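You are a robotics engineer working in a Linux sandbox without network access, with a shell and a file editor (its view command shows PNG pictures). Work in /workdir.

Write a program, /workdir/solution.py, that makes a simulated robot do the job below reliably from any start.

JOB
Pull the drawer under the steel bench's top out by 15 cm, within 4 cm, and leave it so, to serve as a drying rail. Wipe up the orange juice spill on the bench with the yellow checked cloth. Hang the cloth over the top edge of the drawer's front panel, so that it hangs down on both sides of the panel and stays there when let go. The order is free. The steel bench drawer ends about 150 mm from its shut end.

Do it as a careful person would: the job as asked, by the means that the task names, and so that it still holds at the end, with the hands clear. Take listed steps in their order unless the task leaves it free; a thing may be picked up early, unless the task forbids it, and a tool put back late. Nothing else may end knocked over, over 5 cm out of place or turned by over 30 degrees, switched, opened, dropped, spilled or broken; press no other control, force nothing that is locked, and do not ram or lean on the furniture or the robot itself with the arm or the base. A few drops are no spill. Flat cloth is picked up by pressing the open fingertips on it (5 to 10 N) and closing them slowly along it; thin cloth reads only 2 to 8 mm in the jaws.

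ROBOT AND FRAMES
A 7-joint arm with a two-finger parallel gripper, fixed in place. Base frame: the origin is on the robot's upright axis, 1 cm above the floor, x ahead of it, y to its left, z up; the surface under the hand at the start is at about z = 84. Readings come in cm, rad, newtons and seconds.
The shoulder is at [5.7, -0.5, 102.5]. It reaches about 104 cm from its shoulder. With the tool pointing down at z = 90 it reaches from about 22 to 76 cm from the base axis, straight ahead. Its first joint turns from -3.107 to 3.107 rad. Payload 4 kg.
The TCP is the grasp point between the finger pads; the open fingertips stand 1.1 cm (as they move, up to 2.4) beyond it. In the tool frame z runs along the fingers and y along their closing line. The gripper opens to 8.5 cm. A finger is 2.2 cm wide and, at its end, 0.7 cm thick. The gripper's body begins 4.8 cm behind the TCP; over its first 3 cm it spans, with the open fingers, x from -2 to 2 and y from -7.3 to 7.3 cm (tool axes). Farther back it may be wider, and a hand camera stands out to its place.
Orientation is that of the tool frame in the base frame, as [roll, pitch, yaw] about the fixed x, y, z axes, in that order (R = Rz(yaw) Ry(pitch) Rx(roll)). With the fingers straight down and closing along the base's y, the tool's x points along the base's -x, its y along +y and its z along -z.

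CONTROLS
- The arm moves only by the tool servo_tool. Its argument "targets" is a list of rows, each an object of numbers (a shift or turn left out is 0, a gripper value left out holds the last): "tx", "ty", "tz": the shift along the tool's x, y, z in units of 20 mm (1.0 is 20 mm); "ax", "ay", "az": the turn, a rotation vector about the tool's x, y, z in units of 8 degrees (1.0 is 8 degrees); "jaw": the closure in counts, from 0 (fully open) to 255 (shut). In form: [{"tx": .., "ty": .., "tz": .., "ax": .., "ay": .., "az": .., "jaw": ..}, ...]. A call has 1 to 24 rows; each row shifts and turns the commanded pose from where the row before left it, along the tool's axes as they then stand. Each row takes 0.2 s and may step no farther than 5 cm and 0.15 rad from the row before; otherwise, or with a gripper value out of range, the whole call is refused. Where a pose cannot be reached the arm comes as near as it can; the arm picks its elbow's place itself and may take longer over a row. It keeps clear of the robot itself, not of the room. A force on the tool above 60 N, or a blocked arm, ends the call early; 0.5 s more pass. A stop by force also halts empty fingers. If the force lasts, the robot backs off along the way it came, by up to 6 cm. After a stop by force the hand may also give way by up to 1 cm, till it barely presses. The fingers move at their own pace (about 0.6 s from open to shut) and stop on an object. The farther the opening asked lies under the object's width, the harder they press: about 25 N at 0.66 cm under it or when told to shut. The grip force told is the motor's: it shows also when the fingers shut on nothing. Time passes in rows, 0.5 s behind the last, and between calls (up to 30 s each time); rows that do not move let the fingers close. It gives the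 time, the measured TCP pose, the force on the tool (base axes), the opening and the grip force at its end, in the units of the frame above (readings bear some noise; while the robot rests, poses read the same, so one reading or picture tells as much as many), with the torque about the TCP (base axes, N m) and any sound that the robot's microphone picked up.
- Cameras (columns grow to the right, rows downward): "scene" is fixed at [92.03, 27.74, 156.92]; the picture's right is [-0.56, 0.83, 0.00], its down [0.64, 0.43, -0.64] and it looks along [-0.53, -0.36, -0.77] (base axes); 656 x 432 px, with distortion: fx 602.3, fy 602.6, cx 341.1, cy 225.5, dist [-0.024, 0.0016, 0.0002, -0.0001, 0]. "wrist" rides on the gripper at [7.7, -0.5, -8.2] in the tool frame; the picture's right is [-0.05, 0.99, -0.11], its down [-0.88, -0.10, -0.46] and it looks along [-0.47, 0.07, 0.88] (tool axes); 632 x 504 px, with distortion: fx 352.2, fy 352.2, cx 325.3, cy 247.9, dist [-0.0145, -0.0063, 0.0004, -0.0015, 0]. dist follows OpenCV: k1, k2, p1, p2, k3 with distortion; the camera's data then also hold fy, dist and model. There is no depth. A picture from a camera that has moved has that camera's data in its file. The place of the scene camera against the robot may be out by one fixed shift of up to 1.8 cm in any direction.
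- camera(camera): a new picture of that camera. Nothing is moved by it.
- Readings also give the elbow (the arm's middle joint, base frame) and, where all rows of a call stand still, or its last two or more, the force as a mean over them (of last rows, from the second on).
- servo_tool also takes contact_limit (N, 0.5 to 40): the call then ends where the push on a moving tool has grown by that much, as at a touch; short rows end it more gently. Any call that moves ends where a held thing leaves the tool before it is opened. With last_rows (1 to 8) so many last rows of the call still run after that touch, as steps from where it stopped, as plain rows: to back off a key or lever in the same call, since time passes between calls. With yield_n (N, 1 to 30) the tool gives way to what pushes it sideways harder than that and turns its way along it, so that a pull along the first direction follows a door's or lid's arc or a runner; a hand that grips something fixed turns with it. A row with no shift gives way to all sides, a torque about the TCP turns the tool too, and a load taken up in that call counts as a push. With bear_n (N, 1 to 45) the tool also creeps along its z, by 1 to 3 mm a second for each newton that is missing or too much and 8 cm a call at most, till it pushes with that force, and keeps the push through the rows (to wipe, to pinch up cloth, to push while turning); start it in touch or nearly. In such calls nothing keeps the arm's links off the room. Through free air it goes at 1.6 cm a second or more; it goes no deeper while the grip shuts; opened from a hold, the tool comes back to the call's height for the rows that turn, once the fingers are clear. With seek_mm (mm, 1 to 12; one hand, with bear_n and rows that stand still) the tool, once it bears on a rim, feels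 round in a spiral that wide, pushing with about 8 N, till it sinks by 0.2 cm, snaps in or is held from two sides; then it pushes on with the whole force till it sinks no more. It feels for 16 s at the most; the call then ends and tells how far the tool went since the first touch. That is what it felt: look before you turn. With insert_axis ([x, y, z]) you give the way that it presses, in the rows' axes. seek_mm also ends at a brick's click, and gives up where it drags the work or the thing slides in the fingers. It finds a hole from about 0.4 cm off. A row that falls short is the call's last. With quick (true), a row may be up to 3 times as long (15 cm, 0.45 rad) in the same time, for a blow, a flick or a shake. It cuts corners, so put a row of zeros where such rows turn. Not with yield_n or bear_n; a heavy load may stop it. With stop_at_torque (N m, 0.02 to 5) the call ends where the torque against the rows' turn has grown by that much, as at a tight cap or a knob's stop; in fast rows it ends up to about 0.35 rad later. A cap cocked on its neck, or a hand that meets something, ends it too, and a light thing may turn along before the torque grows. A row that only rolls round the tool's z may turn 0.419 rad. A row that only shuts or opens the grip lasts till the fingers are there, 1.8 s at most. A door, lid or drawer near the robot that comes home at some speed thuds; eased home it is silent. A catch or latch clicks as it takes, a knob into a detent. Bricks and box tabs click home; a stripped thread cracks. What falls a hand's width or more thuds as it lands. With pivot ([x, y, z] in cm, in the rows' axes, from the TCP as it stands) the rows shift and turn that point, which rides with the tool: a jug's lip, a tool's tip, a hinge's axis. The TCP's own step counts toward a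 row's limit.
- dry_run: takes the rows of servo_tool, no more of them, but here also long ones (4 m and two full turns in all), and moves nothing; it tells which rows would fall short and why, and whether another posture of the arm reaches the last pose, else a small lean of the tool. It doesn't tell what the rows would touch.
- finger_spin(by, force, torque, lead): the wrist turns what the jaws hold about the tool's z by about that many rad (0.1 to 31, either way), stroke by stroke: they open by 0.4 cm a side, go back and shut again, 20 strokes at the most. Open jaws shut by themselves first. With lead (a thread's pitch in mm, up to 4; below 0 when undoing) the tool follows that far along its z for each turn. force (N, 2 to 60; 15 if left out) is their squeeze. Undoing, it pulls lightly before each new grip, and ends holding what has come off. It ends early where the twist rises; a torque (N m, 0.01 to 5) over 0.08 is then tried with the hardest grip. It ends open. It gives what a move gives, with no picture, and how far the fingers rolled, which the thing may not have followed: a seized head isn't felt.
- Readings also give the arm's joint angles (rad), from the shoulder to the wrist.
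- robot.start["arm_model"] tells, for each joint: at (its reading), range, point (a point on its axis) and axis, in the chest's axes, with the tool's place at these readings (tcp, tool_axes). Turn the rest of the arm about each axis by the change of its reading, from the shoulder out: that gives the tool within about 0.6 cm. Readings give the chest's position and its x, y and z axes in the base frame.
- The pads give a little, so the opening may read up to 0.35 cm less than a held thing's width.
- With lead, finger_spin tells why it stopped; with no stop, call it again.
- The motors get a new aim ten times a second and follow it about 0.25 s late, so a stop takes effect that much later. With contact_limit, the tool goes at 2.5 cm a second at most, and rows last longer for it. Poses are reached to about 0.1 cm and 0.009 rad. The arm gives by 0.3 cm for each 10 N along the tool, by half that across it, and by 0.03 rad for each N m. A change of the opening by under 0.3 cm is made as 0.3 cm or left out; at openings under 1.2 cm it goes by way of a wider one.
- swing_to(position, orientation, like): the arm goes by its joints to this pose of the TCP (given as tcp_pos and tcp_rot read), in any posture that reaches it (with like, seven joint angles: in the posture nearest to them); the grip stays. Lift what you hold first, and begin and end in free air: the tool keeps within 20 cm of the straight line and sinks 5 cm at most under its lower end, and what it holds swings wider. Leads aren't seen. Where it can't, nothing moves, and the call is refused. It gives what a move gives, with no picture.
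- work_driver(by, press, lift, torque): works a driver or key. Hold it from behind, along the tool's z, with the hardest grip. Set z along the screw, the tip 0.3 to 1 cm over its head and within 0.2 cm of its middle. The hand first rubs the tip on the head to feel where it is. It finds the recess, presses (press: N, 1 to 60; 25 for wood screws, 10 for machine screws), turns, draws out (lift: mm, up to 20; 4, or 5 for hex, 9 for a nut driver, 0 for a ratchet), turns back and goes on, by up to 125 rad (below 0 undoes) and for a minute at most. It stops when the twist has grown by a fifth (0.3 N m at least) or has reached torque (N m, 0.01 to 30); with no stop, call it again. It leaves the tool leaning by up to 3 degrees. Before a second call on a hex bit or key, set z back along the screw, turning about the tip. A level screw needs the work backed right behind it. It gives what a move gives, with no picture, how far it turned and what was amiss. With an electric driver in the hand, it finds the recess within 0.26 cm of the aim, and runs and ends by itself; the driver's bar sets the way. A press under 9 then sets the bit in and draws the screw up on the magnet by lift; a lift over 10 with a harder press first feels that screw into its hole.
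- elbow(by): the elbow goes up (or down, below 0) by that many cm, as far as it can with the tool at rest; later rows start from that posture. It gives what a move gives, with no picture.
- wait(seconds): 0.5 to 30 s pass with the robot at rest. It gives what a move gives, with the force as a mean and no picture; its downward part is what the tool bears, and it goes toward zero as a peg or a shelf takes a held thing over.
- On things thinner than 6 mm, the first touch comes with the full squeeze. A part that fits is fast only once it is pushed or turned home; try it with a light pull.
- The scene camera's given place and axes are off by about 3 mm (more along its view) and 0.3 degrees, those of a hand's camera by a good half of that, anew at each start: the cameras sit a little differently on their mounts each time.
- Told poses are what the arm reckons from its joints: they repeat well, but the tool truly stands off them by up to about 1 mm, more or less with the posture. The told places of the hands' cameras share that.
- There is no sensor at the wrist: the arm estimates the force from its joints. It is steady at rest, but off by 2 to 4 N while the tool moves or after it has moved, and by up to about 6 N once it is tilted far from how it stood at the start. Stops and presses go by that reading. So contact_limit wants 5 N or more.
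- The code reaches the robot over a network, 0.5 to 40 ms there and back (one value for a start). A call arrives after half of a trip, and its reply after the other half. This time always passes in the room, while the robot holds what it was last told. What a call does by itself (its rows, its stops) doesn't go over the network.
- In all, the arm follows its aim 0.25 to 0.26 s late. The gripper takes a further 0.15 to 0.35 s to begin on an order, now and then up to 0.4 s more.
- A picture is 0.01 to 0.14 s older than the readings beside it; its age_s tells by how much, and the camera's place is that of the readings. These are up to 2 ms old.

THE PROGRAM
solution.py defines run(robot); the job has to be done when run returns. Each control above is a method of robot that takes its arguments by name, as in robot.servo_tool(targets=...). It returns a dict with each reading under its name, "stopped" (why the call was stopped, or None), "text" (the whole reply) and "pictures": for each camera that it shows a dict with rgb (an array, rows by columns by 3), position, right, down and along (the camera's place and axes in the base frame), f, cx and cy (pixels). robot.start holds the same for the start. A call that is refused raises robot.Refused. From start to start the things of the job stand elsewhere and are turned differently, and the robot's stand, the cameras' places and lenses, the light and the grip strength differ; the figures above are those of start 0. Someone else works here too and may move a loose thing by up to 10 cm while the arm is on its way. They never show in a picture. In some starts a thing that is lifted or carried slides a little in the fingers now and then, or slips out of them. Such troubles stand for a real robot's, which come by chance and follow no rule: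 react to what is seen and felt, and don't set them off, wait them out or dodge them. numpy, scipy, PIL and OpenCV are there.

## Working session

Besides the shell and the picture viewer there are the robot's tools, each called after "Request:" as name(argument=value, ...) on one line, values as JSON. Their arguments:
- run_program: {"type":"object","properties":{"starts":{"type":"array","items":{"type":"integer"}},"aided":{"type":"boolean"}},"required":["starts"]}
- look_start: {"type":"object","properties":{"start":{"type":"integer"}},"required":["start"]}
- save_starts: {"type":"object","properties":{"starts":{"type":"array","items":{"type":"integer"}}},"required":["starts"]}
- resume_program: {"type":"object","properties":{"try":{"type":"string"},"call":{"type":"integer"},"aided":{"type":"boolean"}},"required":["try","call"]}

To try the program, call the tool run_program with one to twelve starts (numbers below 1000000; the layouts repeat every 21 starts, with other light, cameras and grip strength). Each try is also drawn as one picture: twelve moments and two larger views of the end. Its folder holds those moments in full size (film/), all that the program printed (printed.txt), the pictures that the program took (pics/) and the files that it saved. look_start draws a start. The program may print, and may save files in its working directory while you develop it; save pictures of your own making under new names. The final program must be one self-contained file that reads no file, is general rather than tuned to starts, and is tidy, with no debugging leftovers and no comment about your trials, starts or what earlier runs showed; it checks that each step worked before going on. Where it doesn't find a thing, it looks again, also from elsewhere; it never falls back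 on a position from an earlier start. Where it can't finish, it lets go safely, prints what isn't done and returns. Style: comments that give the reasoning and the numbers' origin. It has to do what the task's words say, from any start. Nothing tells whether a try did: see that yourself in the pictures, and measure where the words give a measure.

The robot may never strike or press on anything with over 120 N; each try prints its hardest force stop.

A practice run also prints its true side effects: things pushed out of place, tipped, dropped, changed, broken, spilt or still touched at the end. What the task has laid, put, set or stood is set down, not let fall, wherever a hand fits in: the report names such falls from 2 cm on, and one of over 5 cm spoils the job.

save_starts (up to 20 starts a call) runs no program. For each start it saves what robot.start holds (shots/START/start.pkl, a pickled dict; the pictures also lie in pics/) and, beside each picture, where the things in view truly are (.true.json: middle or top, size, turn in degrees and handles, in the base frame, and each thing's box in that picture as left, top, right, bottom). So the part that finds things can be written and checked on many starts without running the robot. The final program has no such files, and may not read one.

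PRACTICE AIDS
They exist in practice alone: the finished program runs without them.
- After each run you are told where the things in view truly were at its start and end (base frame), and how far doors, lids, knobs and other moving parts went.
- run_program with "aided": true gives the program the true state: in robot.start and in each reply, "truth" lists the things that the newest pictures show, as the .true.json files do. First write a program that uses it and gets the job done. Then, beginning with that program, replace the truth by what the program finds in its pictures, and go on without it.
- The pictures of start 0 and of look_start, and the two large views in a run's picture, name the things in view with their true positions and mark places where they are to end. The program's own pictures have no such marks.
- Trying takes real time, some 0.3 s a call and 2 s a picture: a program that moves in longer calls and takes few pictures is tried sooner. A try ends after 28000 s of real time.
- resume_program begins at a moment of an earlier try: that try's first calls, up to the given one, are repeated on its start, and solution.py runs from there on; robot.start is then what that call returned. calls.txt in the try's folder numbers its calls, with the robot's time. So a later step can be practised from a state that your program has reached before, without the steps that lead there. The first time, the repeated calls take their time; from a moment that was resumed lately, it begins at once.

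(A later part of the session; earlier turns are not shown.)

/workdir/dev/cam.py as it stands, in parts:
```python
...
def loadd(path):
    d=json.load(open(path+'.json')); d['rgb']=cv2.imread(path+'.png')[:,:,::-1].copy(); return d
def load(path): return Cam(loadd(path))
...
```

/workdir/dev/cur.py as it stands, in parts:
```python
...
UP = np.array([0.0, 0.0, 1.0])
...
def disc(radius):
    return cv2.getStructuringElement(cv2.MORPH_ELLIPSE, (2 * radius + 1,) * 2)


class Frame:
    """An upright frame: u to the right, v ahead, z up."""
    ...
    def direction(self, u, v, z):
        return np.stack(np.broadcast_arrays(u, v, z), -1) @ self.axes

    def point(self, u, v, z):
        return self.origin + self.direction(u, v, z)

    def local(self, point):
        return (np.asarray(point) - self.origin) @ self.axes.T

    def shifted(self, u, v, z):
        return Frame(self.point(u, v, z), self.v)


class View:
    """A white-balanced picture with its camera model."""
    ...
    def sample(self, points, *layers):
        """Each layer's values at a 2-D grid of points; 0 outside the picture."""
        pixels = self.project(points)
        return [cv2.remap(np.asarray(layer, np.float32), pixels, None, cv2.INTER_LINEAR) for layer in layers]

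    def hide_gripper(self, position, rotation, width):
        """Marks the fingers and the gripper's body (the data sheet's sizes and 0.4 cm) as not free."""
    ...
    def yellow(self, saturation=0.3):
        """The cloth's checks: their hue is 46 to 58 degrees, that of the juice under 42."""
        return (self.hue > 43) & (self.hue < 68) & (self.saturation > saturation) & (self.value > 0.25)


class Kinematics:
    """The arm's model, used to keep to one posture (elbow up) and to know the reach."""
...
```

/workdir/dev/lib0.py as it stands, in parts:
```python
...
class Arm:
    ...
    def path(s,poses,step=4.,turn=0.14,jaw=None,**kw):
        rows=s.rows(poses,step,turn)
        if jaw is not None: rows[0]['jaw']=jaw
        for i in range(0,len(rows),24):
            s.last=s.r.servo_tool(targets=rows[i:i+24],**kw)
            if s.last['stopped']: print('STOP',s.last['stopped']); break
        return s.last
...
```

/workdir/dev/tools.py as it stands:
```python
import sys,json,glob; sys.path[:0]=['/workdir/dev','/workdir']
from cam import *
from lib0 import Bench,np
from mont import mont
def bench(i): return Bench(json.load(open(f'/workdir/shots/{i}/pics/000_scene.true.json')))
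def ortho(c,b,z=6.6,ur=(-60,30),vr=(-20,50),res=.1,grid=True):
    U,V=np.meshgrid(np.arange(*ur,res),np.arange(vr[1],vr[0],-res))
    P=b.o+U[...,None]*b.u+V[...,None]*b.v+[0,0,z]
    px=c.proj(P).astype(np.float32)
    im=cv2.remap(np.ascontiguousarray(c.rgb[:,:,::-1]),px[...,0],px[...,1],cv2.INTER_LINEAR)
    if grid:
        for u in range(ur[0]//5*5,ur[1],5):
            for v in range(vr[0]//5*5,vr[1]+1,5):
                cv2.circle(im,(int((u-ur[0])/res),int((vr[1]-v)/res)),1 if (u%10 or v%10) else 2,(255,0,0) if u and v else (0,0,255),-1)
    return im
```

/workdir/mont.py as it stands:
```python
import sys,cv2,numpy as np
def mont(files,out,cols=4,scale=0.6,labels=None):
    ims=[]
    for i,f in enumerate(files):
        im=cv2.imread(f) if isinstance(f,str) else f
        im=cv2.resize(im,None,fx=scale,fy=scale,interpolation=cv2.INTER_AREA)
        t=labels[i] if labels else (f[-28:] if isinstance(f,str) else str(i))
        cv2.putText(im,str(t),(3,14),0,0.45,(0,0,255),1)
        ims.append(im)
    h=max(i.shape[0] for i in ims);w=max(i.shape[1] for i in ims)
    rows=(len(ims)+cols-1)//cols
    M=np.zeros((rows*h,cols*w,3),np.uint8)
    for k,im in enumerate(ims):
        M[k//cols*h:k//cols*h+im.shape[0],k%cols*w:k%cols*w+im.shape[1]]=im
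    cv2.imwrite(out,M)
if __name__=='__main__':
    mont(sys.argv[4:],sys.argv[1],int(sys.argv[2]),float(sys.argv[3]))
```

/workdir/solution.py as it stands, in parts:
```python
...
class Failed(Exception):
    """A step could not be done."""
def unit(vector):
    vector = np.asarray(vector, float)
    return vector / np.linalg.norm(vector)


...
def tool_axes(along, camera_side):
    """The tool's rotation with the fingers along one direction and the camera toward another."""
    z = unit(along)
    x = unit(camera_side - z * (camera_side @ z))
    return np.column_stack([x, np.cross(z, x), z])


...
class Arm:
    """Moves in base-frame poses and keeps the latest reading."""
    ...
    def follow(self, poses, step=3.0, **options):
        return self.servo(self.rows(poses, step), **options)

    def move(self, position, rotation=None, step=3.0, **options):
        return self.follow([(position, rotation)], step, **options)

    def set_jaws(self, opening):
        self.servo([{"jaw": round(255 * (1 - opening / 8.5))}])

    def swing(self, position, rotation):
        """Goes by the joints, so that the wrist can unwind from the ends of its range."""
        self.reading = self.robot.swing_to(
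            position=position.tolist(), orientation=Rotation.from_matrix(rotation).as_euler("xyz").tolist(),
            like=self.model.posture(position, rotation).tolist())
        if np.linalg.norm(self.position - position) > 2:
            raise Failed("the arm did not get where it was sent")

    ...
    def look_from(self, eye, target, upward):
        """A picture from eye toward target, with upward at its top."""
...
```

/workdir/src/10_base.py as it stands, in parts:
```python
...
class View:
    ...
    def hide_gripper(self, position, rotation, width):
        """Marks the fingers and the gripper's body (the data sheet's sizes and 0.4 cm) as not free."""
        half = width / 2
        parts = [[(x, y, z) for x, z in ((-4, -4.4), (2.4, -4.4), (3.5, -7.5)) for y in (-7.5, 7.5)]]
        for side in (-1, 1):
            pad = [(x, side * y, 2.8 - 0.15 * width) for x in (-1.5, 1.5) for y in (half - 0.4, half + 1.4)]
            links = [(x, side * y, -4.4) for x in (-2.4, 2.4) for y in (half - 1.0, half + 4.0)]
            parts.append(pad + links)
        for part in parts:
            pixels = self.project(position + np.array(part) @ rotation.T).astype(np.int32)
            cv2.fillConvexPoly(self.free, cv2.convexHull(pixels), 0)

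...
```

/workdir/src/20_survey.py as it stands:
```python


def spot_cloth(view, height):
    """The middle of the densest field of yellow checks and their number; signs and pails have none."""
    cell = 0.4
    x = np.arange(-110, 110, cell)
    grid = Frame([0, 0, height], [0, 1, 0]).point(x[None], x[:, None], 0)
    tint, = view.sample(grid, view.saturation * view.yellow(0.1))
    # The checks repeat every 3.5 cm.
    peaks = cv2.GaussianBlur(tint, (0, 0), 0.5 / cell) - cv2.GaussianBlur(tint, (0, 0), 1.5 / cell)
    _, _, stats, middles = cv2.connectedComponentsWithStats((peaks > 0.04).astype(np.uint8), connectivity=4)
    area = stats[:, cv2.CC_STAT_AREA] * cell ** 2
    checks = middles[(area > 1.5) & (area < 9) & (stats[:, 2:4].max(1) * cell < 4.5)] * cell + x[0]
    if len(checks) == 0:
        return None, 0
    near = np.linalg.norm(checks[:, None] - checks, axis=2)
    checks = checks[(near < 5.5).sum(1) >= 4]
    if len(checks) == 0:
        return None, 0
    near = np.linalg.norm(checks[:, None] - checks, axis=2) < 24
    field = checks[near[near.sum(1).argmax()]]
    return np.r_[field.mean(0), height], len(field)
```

View /workdir/m1.png

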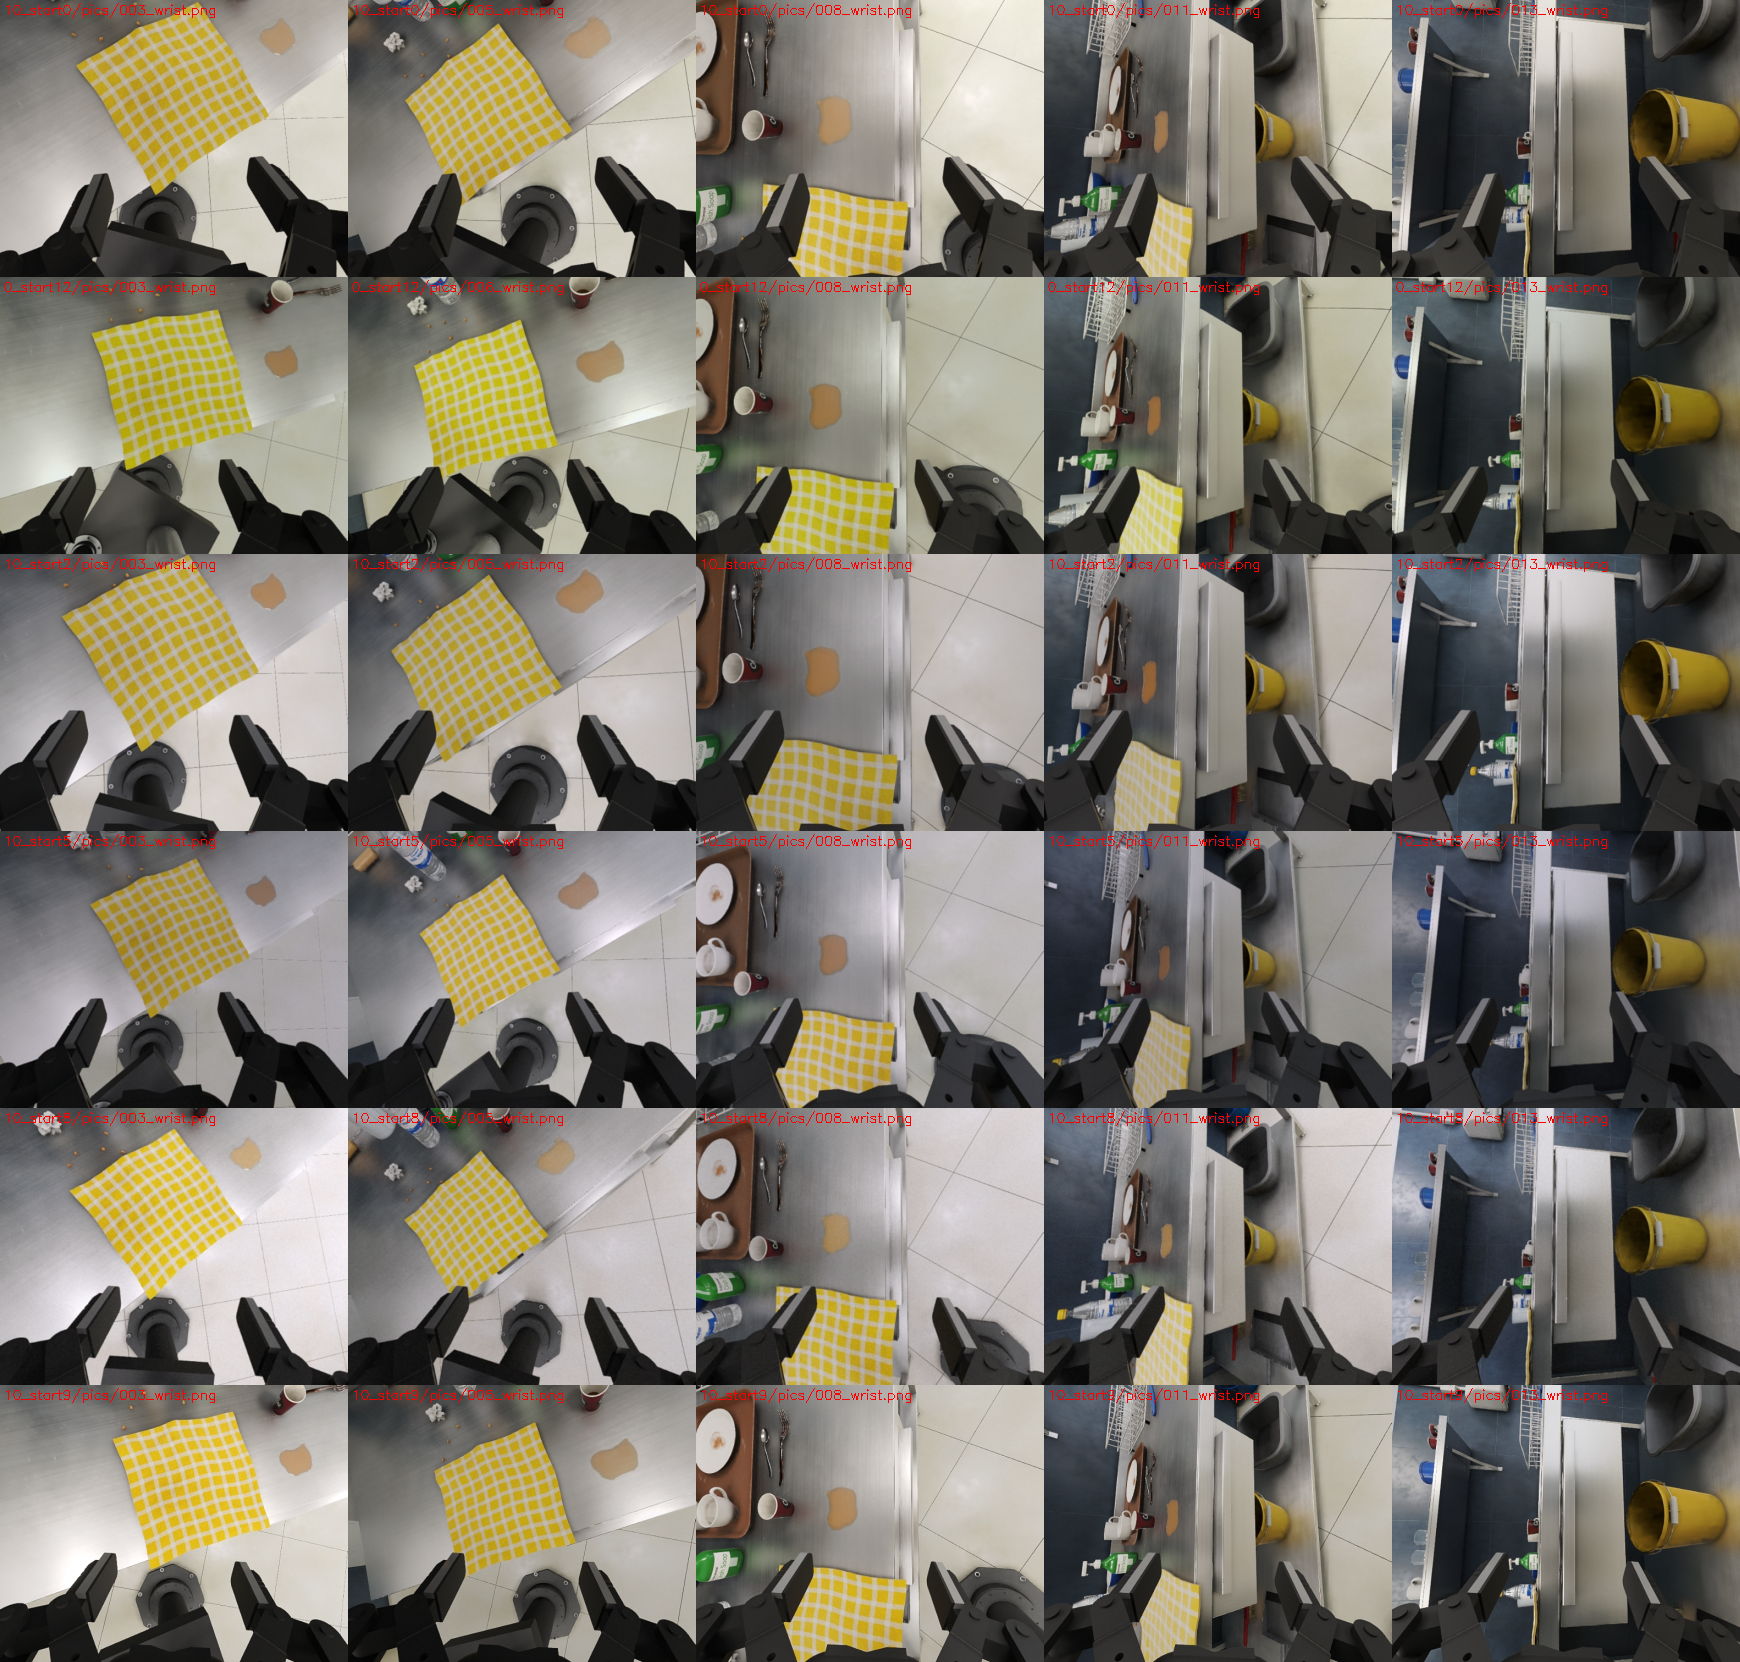

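```bash
cd /workdir; cat >> dev/tools.py <<'E'
def runviews(r,View):
    from scipy.spatial.transform import Rotation
    log=pickle.load(open(r+'/log.pkl','rb')); out=[]
    for f,l in zip(sorted(glob.glob(r+'/pics/*wrist.png'))[1:],log):
        v=View(loadd(f[:-4])); v.hide_gripper(np.array(l['tcp_pos']),Rotation.from_euler('xyz',l['tcp_rot']).as_matrix(),l['width']); v.reading=l; v.file=f; out.append(v)
    return out
E
python3 - <<'E'
import sys,time; sys.path.insert(0,'dev')
from tools import *
from cur import *
acc=np.zeros((3,700,500)); strips=[]
for r in sorted(glob.glob('runs/010_*')):
    i=int(r.split('start')[1]); b=bench(i); f=Frame(b.o,b.v); vs=runviews(r,View)
    for k,w in enumerate(vs[2:]):
        c=f.local(w.position); rho=np.hypot(c[1]-2,c[2]); p0=np.arctan2(-c[2],2-c[1])
        phi=p0+np.arange(-.6,.6,.0005)
        g,=w.sample(f.point(np.arange(-13,13,.2)[None],c[1]+rho*np.cos(phi)[:,None],c[2]+rho*np.sin(phi)[:,None]),w.grey)
        e=np.abs(np.gradient(np.log(g.mean(1)+.05)))/.0005*.003; e=e/(e+.05)
        V,Zz=np.meshgrid(np.arange(500)*.035-7,9-np.arange(700)*.035)
        acc[k]+=np.interp(np.arctan2(Zz-c[2],V-c[1]),phi,e)/8
im=(np.clip(acc.transpose(1,2,0)*1.3,0,1)*255).astype(np.uint8).copy()
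im=cv2.resize(im,None,fx=1.5,fy=1.5)
for v in range(-2,7):
    for z in range(-14,9):
        cv2.circle(im,(int((v+7)/.035*1.5),int((9-z)/.035*1.5)),2 if v%5==0 and z%5==0 else 1,(255,255,255),-1)
w=vs[3]; m=(w.rgb[:,:,::-1]*255).clip(0,255).astype(np.uint8); m[w.free==0,2]=160
r='runs/004_start13/pics/010_wrist'; z=cv2.resize(cv2.imread(r+'.png')[100:250,170:330],None,fx=3.5,fy=3.5,interpolation=cv2.INTER_CUBIC)
o=np.zeros((1050,750+632,3),np.uint8); o[:,:750]=im; o[:504,750:]=m; o[510:510+525,750:750+560]=z
cv2.imwrite('m1.png',o)
E
```

```text
(no output)
```

View /workdir/m1.png

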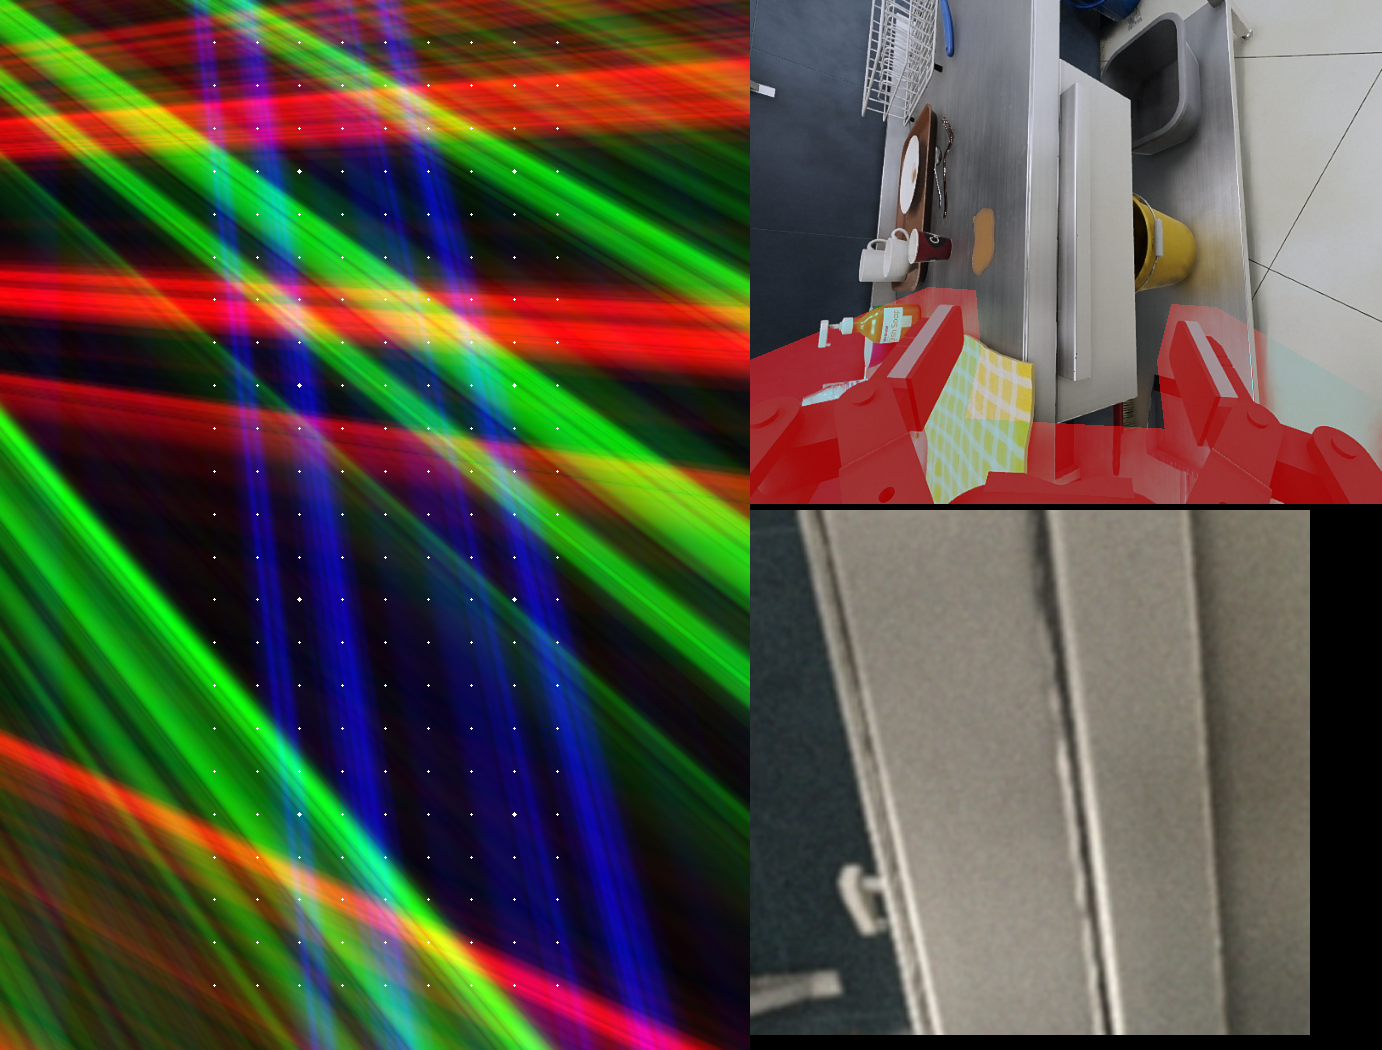

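```bash
cd /workdir; cat >> src/20_survey.py <<'E'


def cloth_height(views, middle):
    """The height at which the cloth's checks in two pictures fall on one another."""
    x = np.arange(-24, 24, 0.3)
    grid = Frame(middle, [0, 1, 0]).point(x[None], x[:, None], 0)
    tints = [view.saturation * view.yellow(0.1) for view in views]

    def match(rise):
        (a, free_a), (b, free_b) = (view.sample(grid + rise * UP, tint, view.free) for view, tint in zip(views, tints))
        both = free_a * free_b > 0.99
        return np.corrcoef(a[both], b[both])[0, 1] if min(a[both].sum(), b[both].sum()) > 0 else 0.0

    rise = max(np.arange(-5, 5.1, 0.5), key=match)
    rise = max(rise + np.arange(-0.4, 0.41, 0.1), key=match)
    return middle[2] + rise, match(rise)


def rough_edge(views, middle, shoulder):
    """The bench's front edge: the long step in brightness or tint, between the robot and the cloth,
    that all pictures show in the same place at the top's height."""
    cell, count = 0.4, 300
    x = (np.arange(count) - (count - 1) / 2) * cell
    frame = Frame(middle, middle - shoulder)
    grid = frame.point(x[None], x[:, None], 0)
    maps = []
    for view in views:
        # Closing takes out the floor's thin dark joints.
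        rgb = np.log(cv2.morphologyEx(view.rgb, cv2.MORPH_CLOSE, disc(2)) + 0.05)
        usable = view.free & ~cv2.dilate(view.yellow().astype(np.uint8), disc(5))
        light, tint, usable = view.sample(grid, rgb.mean(2), 3 * (rgb[..., 0] - rgb[..., 2]), usable)
        maps.append(np.dstack([light, tint, cv2.erode(usable, disc(3))]))
    best = (0.0, None)
    for degrees in np.arange(-75, 76, 1.0):
        spin = cv2.getRotationMatrix2D(((count - 1) / 2,) * 2, degrees, 1)
        score = np.zeros(count // 2)
        for image in maps:
            image = cv2.warpAffine(image, spin, (count, count // 2))
            step = cv2.blur(cv2.Sobel(image[..., :2], -1, 0, 1) / 4, (21, 1))
            step = np.hypot(step[..., 0], step[..., 1]) * (cv2.blur(image[..., 2], (21, 1)) > 0.99)
            length = (step ** 2 / (step ** 2 + 0.03 ** 2)).sum(1) * cell
            # What stands out from its surroundings, with 1 cm allowed for the cameras' errors.
            length = np.maximum(length - ndimage.median_filter(length, 31), 0)
            score += ndimage.gaussian_filter1d(ndimage.maximum_filter1d(length, 5), 1)
        if score.max() > best[0]:
            ahead = frame.direction(*spin[1, :2], 0)
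            best = score.max(), Frame(middle + ahead * x[score.argmax()], ahead)
    return best[1]


def line_strength(view, frame, span):
    """A function of (v, z) that tells, from 0 to 1, how clear an edge along u the picture shows there."""
    _, eye_v, eye_z = frame.local(view.position)
    distance = np.hypot(eye_v, eye_z - GRIP_Z)
    # Every line along u is one bearing as seen from the camera.
    bearing = np.arctan2(-eye_v, eye_z - GRIP_Z) + np.arange(-0.75, 0.75, 0.002)
    grid = frame.point(np.arange(*span, 0.3)[None], eye_v + distance * np.sin(bearing)[:, None],
                       eye_z - distance * np.cos(bearing)[:, None])
    grey, free = view.sample(grid, view.grey, view.free)
    step = np.abs(cv2.blur(cv2.Sobel(np.log(grey + 0.1), -1, 0, 1) / 4, (17, 1)))
    usable = cv2.blur(free, (19, 3)) > 0.99
    strength = (usable * step / (step + 0.06)).sum(1) / np.maximum(usable.sum(1), 0.5 * grid.shape[1])
    strength = ndimage.gaussian_filter1d(strength, 1.5)
    return lambda v, z: np.interp(np.arctan2(v - eye_v, eye_z - z), bearing, strength, 0, 0)


def fit_front(views, frame, span, slack, turn):
    """Fits the section of the bench's front to the pictures, within slack cm and turn degrees.
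    Gives the frame, how far the drawer stands out, and the edges' mean strength."""
    ahead = np.arange(-slack, slack + 0.01, 0.1)[:, None]
    rise = np.arange(-1.0, 1.01, 0.1)[None]
    drawer_at = np.arange(-slack - 22, slack + 0.01, 0.1)[:, None]

    def fit(degrees):
        angle = np.radians(degrees)
        turned = Frame(frame.origin, frame.direction(np.sin(angle), np.cos(angle), 0))
        whole = [line_strength(view, turned, (-45, 45)) for view in views]
        part = [line_strength(view, turned, span) for view in views]
        bench = sum(seen(v + ahead, z + rise) for seen in whole for v, z in BENCH_LINES)
        drawer = sum(seen(v + drawer_at, z + rise) for seen in part for v, z in DRAWER_LINES)
        # The drawer may stand out of the bench, but not into it.
        total = bench + np.maximum.accumulate(drawer)[-len(ahead):]
        row, column = np.unravel_index(total.argmax(), total.shape)
        out = ahead[row, 0] - drawer_at[drawer[:len(drawer) - len(ahead) + row + 1, column].argmax(), 0]
        strength = total.max() / len(views) / len(BENCH_LINES + DRAWER_LINES)
        return turned.shifted(0, ahead[row, 0], rise[0, column]), out, strength

    degrees = max(np.arange(-turn, turn + 0.1, 0.5), key=lambda d: fit(d)[2])
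    return max((fit(degrees + d) for d in (-0.3, -0.15, 0, 0.15, 0.3)), key=lambda found: found[2])


def panel_middle(views, frame, out):
    """Where along the edge the drawer's bright panel stands against the dark under the bench,
    and how clear its weaker end is."""
    cell = 0.2
    u = np.arange(-60, 60, cell)
    grid = frame.point(u[None], PANEL_FRONT - out, np.arange(PANEL_FOOT + 1, GRIP_Z - 2, cell)[:, None])
    rising = np.zeros(len(u))
    for view in views:
        grey, free = view.sample(grid, view.grey, view.free)
        step = ndimage.gaussian_filter1d(np.log(grey + 0.1), 1.5, axis=1, order=1) * (cv2.erode(free, disc(6)) > 0.99)
        rising += (step / (np.abs(step) + 0.03)).mean(0) / len(views)
    # The width may be off by a few percent.
    half, give = round(PANEL_WIDTH / 2 / cell), round(1.0 / cell)
    left, right = (ndimage.maximum_filter1d(sign * rising, 2 * give + 1) for sign in (1, -1))
    both = np.minimum(left[:-2 * half], right[2 * half:])
    first = int(np.clip(ndimage.gaussian_filter1d(both, 2).argmax(), 2 * give, len(both) - 2 * give - 1))
    near = np.arange(-2 * give, 2 * give + 1) + first
    return (u[near[rising[near].argmax()]] + u[near[rising[near + 2 * half].argmin()] + 2 * half]) / 2, both[first]
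E
cat > src/15_const.py <<'E'
BENCH_LINES = [(0.1, -0.1), (0.0, -4.9)]
DRAWER_LINES = [(-2.45, -5.4), (-2.45, -7.6), (0.6, -19.5)]
GRIP_Z = -6.45
PANEL_FRONT, PANEL_FOOT, PANEL_WIDTH = 0.6, -19.5, 47.0
E
cat > dev/t2.py <<'E'
import sys,time; sys.path.insert(0,'dev')
from tools import *
from cur import *
for r in sorted(glob.glob(sys.argv[1])):
    i=int(r.split('start')[1]); b=bench(i); T=Frame(b.o,b.v).shifted(0,2.5,6.6); vs=runviews(r,View)
    st=pickle.load(open(f'shots/{i}/start.pkl','rb')); k=Kinematics(st)
    s0=[View(p) for p in st['pictures'].values()]; s0[1].hide_gripper(np.array(st['tcp_pos']),Rotation.from_euler('xyz',st['tcp_rot']).as_matrix(),8.5)
    E=lambda f:'[%.2f° v%.2f z%.2f]'%(np.degrees(np.arctan2(f.v@T.u,f.v@T.v)),*T.local(f.origin)[1:])
    t=time.time()
    C,_=max((spot_cloth(v,85) for v in s0),key=lambda f:f[1])
    h,m=cloth_height(vs[:2],C); C[2]=h-.45
    f=rough_edge(vs[:2]+s0,C,k.shoulder); t1=time.time()
    f1,d1,q1=fit_front([vs[1],vs[3]],f.shifted(30,0,0),(-20,20),6,4)
    u1,c1=panel_middle([vs[3]],f1,d1)
    f2,d2,q2=fit_front(vs[2:],f1.shifted(u1,0,0),(-16,16),2,1)
    u2,c2=panel_middle(vs[3:],f2,d2)
    print(i,'h %.2f m %.2f'%(h-T.origin[2],m),E(f),E(f1),'d%.1f q%.2f u%.1f c%.2f'%(d1,q1,T.local(f1.point(u1,0,0))[0],c1),E(f2),'d%.1f q%.2f u%.1f c%.2f'%(d2,q2,T.local(f2.point(u2,0,0))[0],c2),'t %.1f %.1f'%(t1-t,time.time()-t1))
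E
cat src/*.py > dev/cur.py; python3 dev/t2.py 'runs/010_*'
```

```text
0 h 0.50 m 0.97 [0.83° v-0.24 z0.05] [-0.02° v0.02 z-0.25] d0.2 q0.44 u3.1 c0.17 [0.13° v-0.08 z-0.15] d0.3 q0.52 u3.5 c0.08 t 1.1 2.0
10 h 0.90 m 0.97 [-0.47° v0.03 z0.45] [0.38° v0.78 z-0.15] d0.7 q0.38 u0.1 c0.87 [-0.12° v-0.03 z0.25] d0.3 q0.46 u0.2 c0.85 t 1.1 1.7
12 h 0.60 m 0.96 [-5.67° v-5.11 z0.15] [-1.37° v-0.05 z0.15] d-0.0 q0.37 u0.6 c0.41 [-0.07° v0.08 z0.25] d0.1 q0.52 u0.3 c0.19 t 0.9 1.6
16 h 0.70 m 0.98 [-10.90° v-8.14 z0.25] [-9.70° v-3.26 z-0.75] d5.2 q0.20 u11.1 c0.01 [-8.40° v-0.46 z0.25] d0.2 q0.30 u2.8 c0.15 t 1.0 1.7
2 h 0.70 m 0.98 [-9.29° v-6.67 z0.25] [-4.99° v0.87 z-0.35] d0.4 q0.23 u4.6 c0.08 [-3.69° v-0.16 z0.45] d0.8 q0.40 u4.8 c0.04 t 1.0 1.7
5 h 0.80 m 0.98 [0.28° v-0.25 z0.35] [-0.52° v-0.19 z0.55] d-0.0 q0.42 u2.9 c0.15 [-0.17° v0.15 z0.35] d0.2 q0.50 u3.3 c0.08 t 1.0 1.6
8 h 0.60 m 0.99 [-0.53° v-0.10 z0.15] [0.12° v0.17 z0.05] d0.2 q0.42 u0.1 c0.89 [0.12° v0.08 z0.15] d0.3 q0.50 u0.1 c0.86 t 1.0 1.7
9 h 0.50 m 0.98 [-6.23° v-6.04 z0.05] [-1.93° v0.21 z-0.15] d-0.0 q0.36 u0.9 c0.80 [-0.63° v0.19 z0.25] d0.1 q0.52 u0.5 c0.38 t 1.0 1.6
```

```bash
cd /workdir; python3 - <<'E'
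import re
s=open('src/20_survey.py').read()
s=s.replace('''def line_strength(''','''def square_up(view, frame):
    """The frame turned to the long level lines of the bench's front, if they lie within 25 degrees of its u."""
    lines = cv2.createLineSegmentDetector().detect((view.grey * 255).astype(np.uint8))[0]
    if lines is None:
        return frame
    ends = lines.reshape(-1, 2, 2)
    rays = np.dstack([(ends - view.centre) / view.focal, np.ones((len(ends), 2))]) @ view.axes
    along = np.cross(np.cross(rays[:, 0], rays[:, 1]), UP)
    angles = (np.arctan2(along @ frame.v, along @ frame.u) + np.pi / 2) % np.pi - np.pi / 2
    weights = np.linalg.norm(ends[:, 0] - ends[:, 1], axis=1) ** 2 * (np.abs(angles) < np.radians(25))
    if not weights.any():
        return frame
    votes = weights * (np.abs(angles[:, None] - angles) < np.radians(1.5))
    angle = np.average(angles, weights=votes[votes.sum(1).argmax()])
    return Frame(frame.origin, frame.direction(-np.sin(angle), np.cos(angle), 0))


def line_strength(''')
s=s.replace("(21, 1)","(31, 1)")
open('src/20_survey.py','w').write(s)
s=open('src/10_base.py').read()
s=s.replace("((-4, -4.4), (2.4, -4.4), (3.5, -7.5))","((-4, -4.6), (2.1, -4.6), (2.1, -7.5))")
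open('src/10_base.py','w').write(s)
s=open('dev/t2.py').read()
s=s.replace("f1,d1,q1=fit_front([vs[1],vs[3]],f.shifted(30,0,0),(-20,20),6,4)","fs=square_up(vs[3],f.shifted(30,0,0)); f1,d1,q1=fit_front([vs[1],vs[3]],fs,(-20,20),12,1)").replace("E(f),E(f1)","E(f),E(fs),E(f1)")
open('dev/t2.py','w').write(s)
E
cat src/*.py > dev/cur.py; python3 dev/t2.py 'runs/010_*'
```

```text
0 h 0.50 m 0.97 [-10.17° v-5.93 z0.05] [0.34° v-0.63 z0.05] [-0.01° v-0.13 z-0.15] d0.1 q0.44 u3.1 c0.17 [0.14° v-0.13 z-0.15] d0.2 q0.53 u3.7 c0.10 t 1.1 1.2
10 h 0.90 m 0.97 [-10.47° v-7.57 z0.45] [-0.02° v-2.12 z0.45] [0.33° v0.78 z-0.15] d0.7 q0.38 u0.2 c0.87 [-0.02° v-0.00 z0.25] d0.4 q0.46 u0.2 c0.85 t 1.0 1.2
12 h 0.60 m 0.96 [-25.67° v-1.38 z0.15] [-33.09° v11.62 z0.15] [-33.59° v21.37 z1.05] d32.6 q0.18 u-9.1 c0.07 [-32.29° v18.84 z1.15] d23.7 q0.26 u14.3 c0.05 t 1.0 1.2
16 h 0.70 m 0.98 [-9.90° v-8.21 z0.25] [0.52° v-3.05 z0.25] [0.02° v-0.15 z0.25] d0.1 q0.40 u-0.2 c0.89 [0.17° v0.05 z0.15] d0.3 q0.49 u-0.1 c0.45 t 1.0 1.2
2 h 0.70 m 0.98 [-9.29° v-6.67 z0.25] [0.00° v-1.82 z0.25] [0.00° v0.08 z0.25] d0.1 q0.42 u3.9 c0.16 [-0.30° v0.18 z0.25] d0.2 q0.50 u3.9 c0.08 t 1.0 1.1
5 h 0.80 m 0.98 [0.28° v-0.65 z0.35] [0.11° v-0.79 z0.35] [-0.54° v-0.19 z0.55] d-0.0 q0.42 u0.0 c0.68 [-0.04° v0.22 z0.35] d0.3 q0.51 u-0.1 c0.34 t 1.0 1.2
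8 h 0.60 m 0.99 [-0.53° v-0.10 z0.15] [0.25° v0.17 z0.15] [0.10° v0.17 z0.05] d0.2 q0.42 u0.1 c0.89 [0.10° v0.08 z0.15] d0.3 q0.50 u0.1 c0.86 t 1.1 1.2
9 h 0.50 m 0.98 [-8.23° v-6.73 z0.05] [0.35° v-2.44 z0.05] [-0.15° v0.36 z0.05] d0.2 q0.47 u0.2 c0.87 [-0.15° v0.26 z0.25] d0.2 q0.53 u0.4 c0.58 t 1.0 1.1
```

```bash
cd /workdir; python3 - <<'E'
s=open('src/20_survey.py').read()
a=s.index('def rough_edge'); b=s.index('def square_up')
s=s[:a]+'''def rough_edge(views, middle, shoulder):
    """The bench's front edge: the long step in brightness or tint, between the robot and the cloth,
    that the pictures show in the same place at the top's height."""
    cell = 0.3
    x = np.arange(-65, 65, cell)
    frame = Frame(middle, middle - shoulder)
    grid = frame.point(x[None], x[:, None], 0)
    places, normals, weights = [], [], []
    for view in views:
        # Closing takes out the floor's thin dark joints.
        rgb = np.log(cv2.morphologyEx(view.rgb, cv2.MORPH_CLOSE, disc(2)) + 0.05)
        # Neither the cloth nor the robot's black stand may vote.
        other = cv2.dilate((view.yellow() | (view.value < 0.25)).astype(np.uint8), disc(5))
        light, tint, usable = view.sample(grid, rgb.mean(2), 2 * (rgb[..., 0] - rgb[..., 2]), view.free > other)
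        image = cv2.GaussianBlur(np.dstack([light, tint]), (0, 0), 1.0)
        slope = (cv2.Scharr(image, -1, 1, 0) + 1j * cv2.Scharr(image, -1, 0, 1)) / 32
        # Squared as complex numbers, slopes add up along a straight edge and cancel in grain.
        even = ndimage.gaussian_filter((slope ** 2).sum(2), 3)
        across = ((slope ** 2).sum(2) * np.exp(-1j * np.angle(even))).real
        rows, columns = np.nonzero((across > 0.005 ** 2) & (cv2.erode(usable, disc(4)) > 0.99))
        places.append(x[columns] + 1j * x[rows])
        normals.append(np.angle(even[rows, columns]) / 2 % np.pi)
        weights.append(across[rows, columns] / (across[rows, columns] + 0.012 ** 2))
    places, normals, weights = (np.concatenate(parts) for parts in (places, normals, weights))
    bins = np.arange(-45, 0, 0.5)
    best = (-1.0, None)
    for angle in np.radians(np.arange(15, 166)):
        alike = np.abs(normals - angle) < 0.1
        depth = (places[alike] * np.exp(-1j * angle)).real
        score = ndimage.gaussian_filter1d(np.histogram(depth, bins, weights=weights[alike])[0].astype(float), 1.5)
        if score.max() > best[0]:
            ahead = frame.direction(np.cos(angle), np.sin(angle), 0)
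            best = score.max(), Frame(middle + ahead * (bins[score.argmax()] + 0.25), ahead)
    return best[1]


'''+s[b:]
open('src/20_survey.py','w').write(s)
E
cat src/*.py > dev/cur.py; python3 dev/t2.py 'runs/010_*'
```

```text
0 h 0.50 m 0.97 [0.83° v-0.29 z0.05] [0.34° v-0.73 z0.05] [-0.01° v-0.03 z-0.25] d0.1 q0.44 u3.1 c0.17 [0.14° v-0.13 z-0.15] d0.2 q0.53 u3.7 c0.10 t 0.4 1.3
10 h 0.90 m 0.97 [2.53° v-1.40 z0.45] [-0.02° v-2.72 z0.45] [0.18° v0.78 z-0.15] d0.7 q0.37 u0.2 c0.87 [-0.12° v-0.03 z0.25] d0.3 q0.46 u0.3 c0.84 t 0.4 1.2
12 h 0.60 m 0.96 [-14.67° v-17.74 z0.15] [0.44° v-10.14 z0.15] [0.29° v0.05 z0.25] d0.1 q0.45 u-0.1 c0.89 [0.44° v0.08 z0.25] d0.1 q0.53 u0.0 c0.44 t 0.4 1.2
16 h 0.70 m 0.98 [0.10° v-0.98 z0.25] [0.52° v-1.04 z0.25] [-0.13° v-0.24 z0.25] d-0.0 q0.40 u-0.1 c0.89 [0.07° v0.07 z0.15] d0.3 q0.49 u-0.0 c0.45 t 0.4 1.2
2 h 0.70 m 0.98 [-0.29° v-0.30 z0.25] [0.00° v-0.14 z0.25] [0.00° v0.16 z0.25] d0.2 q0.43 u3.9 c0.16 [0.00° v0.16 z0.25] d0.2 q0.50 u3.8 c0.08 t 0.4 1.1
5 h 0.80 m 0.98 [0.28° v0.00 z0.35] [0.11° v-0.14 z0.35] [-0.54° v-0.24 z0.55] d-0.0 q0.42 u-0.1 c0.69 [-0.19° v0.17 z0.35] d0.3 q0.51 u0.0 c0.35 t 0.4 1.1
8 h 0.60 m 0.99 [0.47° v0.75 z0.15] [0.25° v0.50 z0.15] [0.25° v0.30 z-0.05] d0.3 q0.42 u-0.0 c0.89 [0.10° v0.01 z0.15] d0.2 q0.50 u0.1 c0.86 t 0.4 1.2
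9 h 0.50 m 0.98 [1.77° v-1.11 z0.05] [0.35° v-2.04 z0.05] [0.15° v0.36 z0.05] d0.2 q0.46 u0.1 c0.87 [-0.05° v0.25 z0.25] d0.2 q0.53 u0.5 c0.58 t 0.4 1.2
```

```bash
cd /workdir; python3 - <<'E'
s=open('src/20_survey.py').read()
a=s.index('def rough_edge'); b=s.index('def line_strength')
s=s[:a]+'''def headings(view, outward):
    """Directions away from the robot, square to the main families of long level lines in a picture."""
    lines = cv2.createLineSegmentDetector().detect((view.grey * 255).astype(np.uint8))[0]
    if lines is None:
        return []
    ends = lines.reshape(-1, 2, 2)
    columns, rows = np.clip(ends.mean(1), 0, np.array(view.free.shape[::-1]) - 1).astype(int).T
    weights = np.linalg.norm(ends[:, 0] - ends[:, 1], axis=1) ** 2 * view.free[rows, columns]
    rays = np.dstack([(ends - view.centre) / view.focal, np.ones((len(ends), 2))]) @ view.axes
    normals = np.cross(rays[:, 0], rays[:, 1]) * [1, 1, 0]
    normals *= (np.sign(normals @ outward) / np.linalg.norm(normals, axis=1))[:, None]
    found = []
    while len(found) < 4 and weights.any():
        votes = weights * (normals @ normals.T > np.cos(np.radians(1.5)))
        found.append(unit(votes[votes.sum(1).argmax()] @ normals))
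        weights = weights * (normals @ found[-1] < np.cos(np.radians(5)))
    return found


'''+s[b:]
s+='''

def find_cloth(arm):
    """A first, rough place of the cloth: from the start's pictures, else by looking round."""
    views = [View(picture) for picture in arm.robot.start["pictures"].values()]
    for degrees in (None, 0, -50, 50, -100, 100):
        if degrees is not None:
            toward = Frame(np.r_[arm.model.shoulder[:2], TOP_ABOUT],
                           [np.cos(np.radians(degrees)), np.sin(np.radians(degrees)), 0])
            views = [arm.look_from(toward.point(0, 42, 45), toward.point(0, 47, 0), toward.v)]
        middle, checks = max((spot_cloth(view, TOP_ABOUT) for view in views), key=lambda found: found[1])
        # A quarter of its hundred checks is more than anything else shows.
        if checks >= 25:
            return middle
    raise Failed("the cloth was not found")


def find_top(arm, middle, side):
    """The bench top's height, from two pictures of the cloth, and roughly its front edge.
    The second picture is taken from well to one side (1 right, -1 left), where the front shows."""
    toward = Frame(middle, middle - arm.model.shoulder)
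    for _ in range(3):
        views = [arm.look_from(toward.point(0, -12, 42), toward.point(0, -8, 0), toward.v),
                 arm.look_from(toward.point(32 * side, -22, 36), toward.point(8 * side, -5, 0), side * toward.u)]
        height, match = cloth_height(views, middle)
        # The pictures disagree if the cloth was moved between them.
        if match > 0.8:
            break
    else:
        raise Failed("the bench top's height could not be measured")
    middle = np.r_[middle[:2], height - CLOTH_LOFT]
    fits = [fit_front(views, Frame(middle - 20 * ahead, ahead), sorted((5 * side, 45 * side)), 20, 0)
            for ahead in headings(views[1], toward.v)]
    return max(fits, key=lambda fit: fit[2])[0] if fits else None, views[1]


def front_views(arm, frame):
    """The bench's front from a slant above and from level, with the hand 25 cm off it."""
    yield arm.look_from(frame.point(-4, -34, 20), frame.point(-4, 0, GRIP_Z), frame.u)
    yield arm.look_from(frame.point(-4, -42, -2), frame.point(-3, 0, GRIP_Z), frame.u)


def find_bench(arm):
    """The bench's frame (origin on the top's front edge over the drawer's middle), and how far the drawer is out."""
    middle = find_cloth(arm)
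    for side, aside in ((1, 30), (1, 45), (1, 15), (-1, -30)):
        frame, overview = find_top(arm, middle, side)
        if frame is None:
            continue
        frame = frame.shifted(aside, 0, 0)
        try:
            slant = next(front_views(arm, frame))
            frame, out, strength = fit_front([overview, slant], frame, (-20, 20), 8, 2)
            along, clearness = panel_middle([slant], frame, out)
            print("first", round(out, 1), round(strength, 2), round(along, 1), round(clearness, 2))  #DEV
            # The hand goes below the top only when the front is known.
            if strength < 0.28:
                continue
            frame = frame.shifted(along, 0, 0)
            views = list(front_views(arm, frame))
        except arm.robot.Refused:
            continue
        frame, out, strength = fit_front([overview] + views, frame, (-16, 16), 2, 1)
        along, clearness = panel_middle(views, frame, out)
        print("second", round(out, 1), round(strength, 2), round(along, 1), round(clearness, 2))  #DEV
        if strength > 0.35 and clearness > 0.35:
            return frame.shifted(along, 0, 0), out, middle
    raise Failed("the bench's drawer was not found")
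'''
s=s.replace("the top's height could","the top's height could")
open('src/20_survey.py','w').write(s)
E
cat >> src/15_const.py <<'E'
TOP_ABOUT = 85.0
CLOTH_LOFT = 0.65
LIP_FRONT = -2.5
DRAWER_OUT = 15.0
E
cat > src/30_drawer.py <<'E'


def drawer_travel(views, bench):
    """How far the drawer stands out, by where its long edges show."""
    out = np.arange(-1, 30, 0.1)
    lines = [line_strength(view, bench, (-17, 17)) for view in views]
    return out[sum(seen(v - out, z) for seen in lines for v, z in DRAWER_LINES).argmax()]


def open_drawer(arm, bench, out):
    """Takes the pull's folded lip between level fingers, one over and one under, and draws it out."""
    rotation = tool_axes(bench.v, bench.u)

    def before_lip(distance):
        return bench.point(-4, LIP_FRONT - out - distance, GRIP_Z)

    for _ in range(4):
        # 1.5 cm of room on either side of the lip.
        arm.set_jaws(5.4)
        arm.swing(before_lip(14), rotation)
        arm.move(before_lip(4), rotation)
        # The fingertips end 1.7 cm over the pull, 0.8 cm short of the bench's apron.
        if not arm.move(before_lip(0.7), rotation, step=0.5, contact_limit=8):
            arm.move(arm.position - 1.2 * bench.v)
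        arm.set_jaws(0)
        if 1.5 < arm.width < 3.5:
            # The pads and the arm give about 0.5 cm before the drawer follows.
            way = DRAWER_OUT - out
            way += 0.5 * np.sign(way)
            # Eased in and out, so that the cutlery inside stays put.
            start = arm.position
            shares = (1 - np.cos(np.linspace(0, np.pi, 25)[1:])) / 2
            arm.follow([(start - bench.v * way * share, None) for share in shares])
            print("pull force", bench.axes @ arm.force, arm.width)  #DEV
        arm.set_jaws(5.4)
        arm.move(arm.position - 6 * bench.v)
        arm.set_jaws(8.5)
        views = [arm.look_from(bench.point(-4, -44, 6), bench.point(-4, -12, GRIP_Z), bench.u),
                 arm.look_from(bench.point(-4, -32, 28), bench.point(-4, -8, GRIP_Z), bench.u)]
        out = drawer_travel(views, bench)
        if abs(out - DRAWER_OUT) < 1.5:
            return out
    raise Failed(f"the drawer stands {out:.0f} cm out")
E
cat > dev/hook.py <<'E'

import pickle
_log=[]
_look=Arm.look
def _l(self):
    v=_look(self); _log.append({k:x for k,x in self.reading.items() if k!='pictures'}); pickle.dump(_log,open('log.pkl','wb')); return v
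Arm.look=_l
np.set_printoptions(precision=2,suppress=True,linewidth=200)
E
cat > dev/e9.py <<'E'

def run(robot):
    arm=Arm(robot)
    dr=robot.start['truth'][0]; h=np.array(dr['handles'][0]); T=Frame(h,np.array(dr['centre'])-h).shifted(0,2.5,6.6)
    E=lambda f:'[%.2f° u%.2f v%.2f z%.2f]'%(np.degrees(np.arctan2(f.v@T.u,f.v@T.v)),*T.local(f.origin))
    global find_top
    ft=find_top
    def find_top(*a):
        r=ft(*a); print('top',E(r[0])); return r
    b,out,m=find_bench(arm); print(E(b),out)
    print('out',open_drawer(arm,b,out))
    arm.look_from(b.point(-6,-8,33),b.point(-4,8,0),b.u)
    arm.look_from(b.point(-22,10,40),b.point(-32,13,0),b.u)
E
cat src/*.py dev/hook.py dev/e9.py > solution.py
```

```text
(no output)
```

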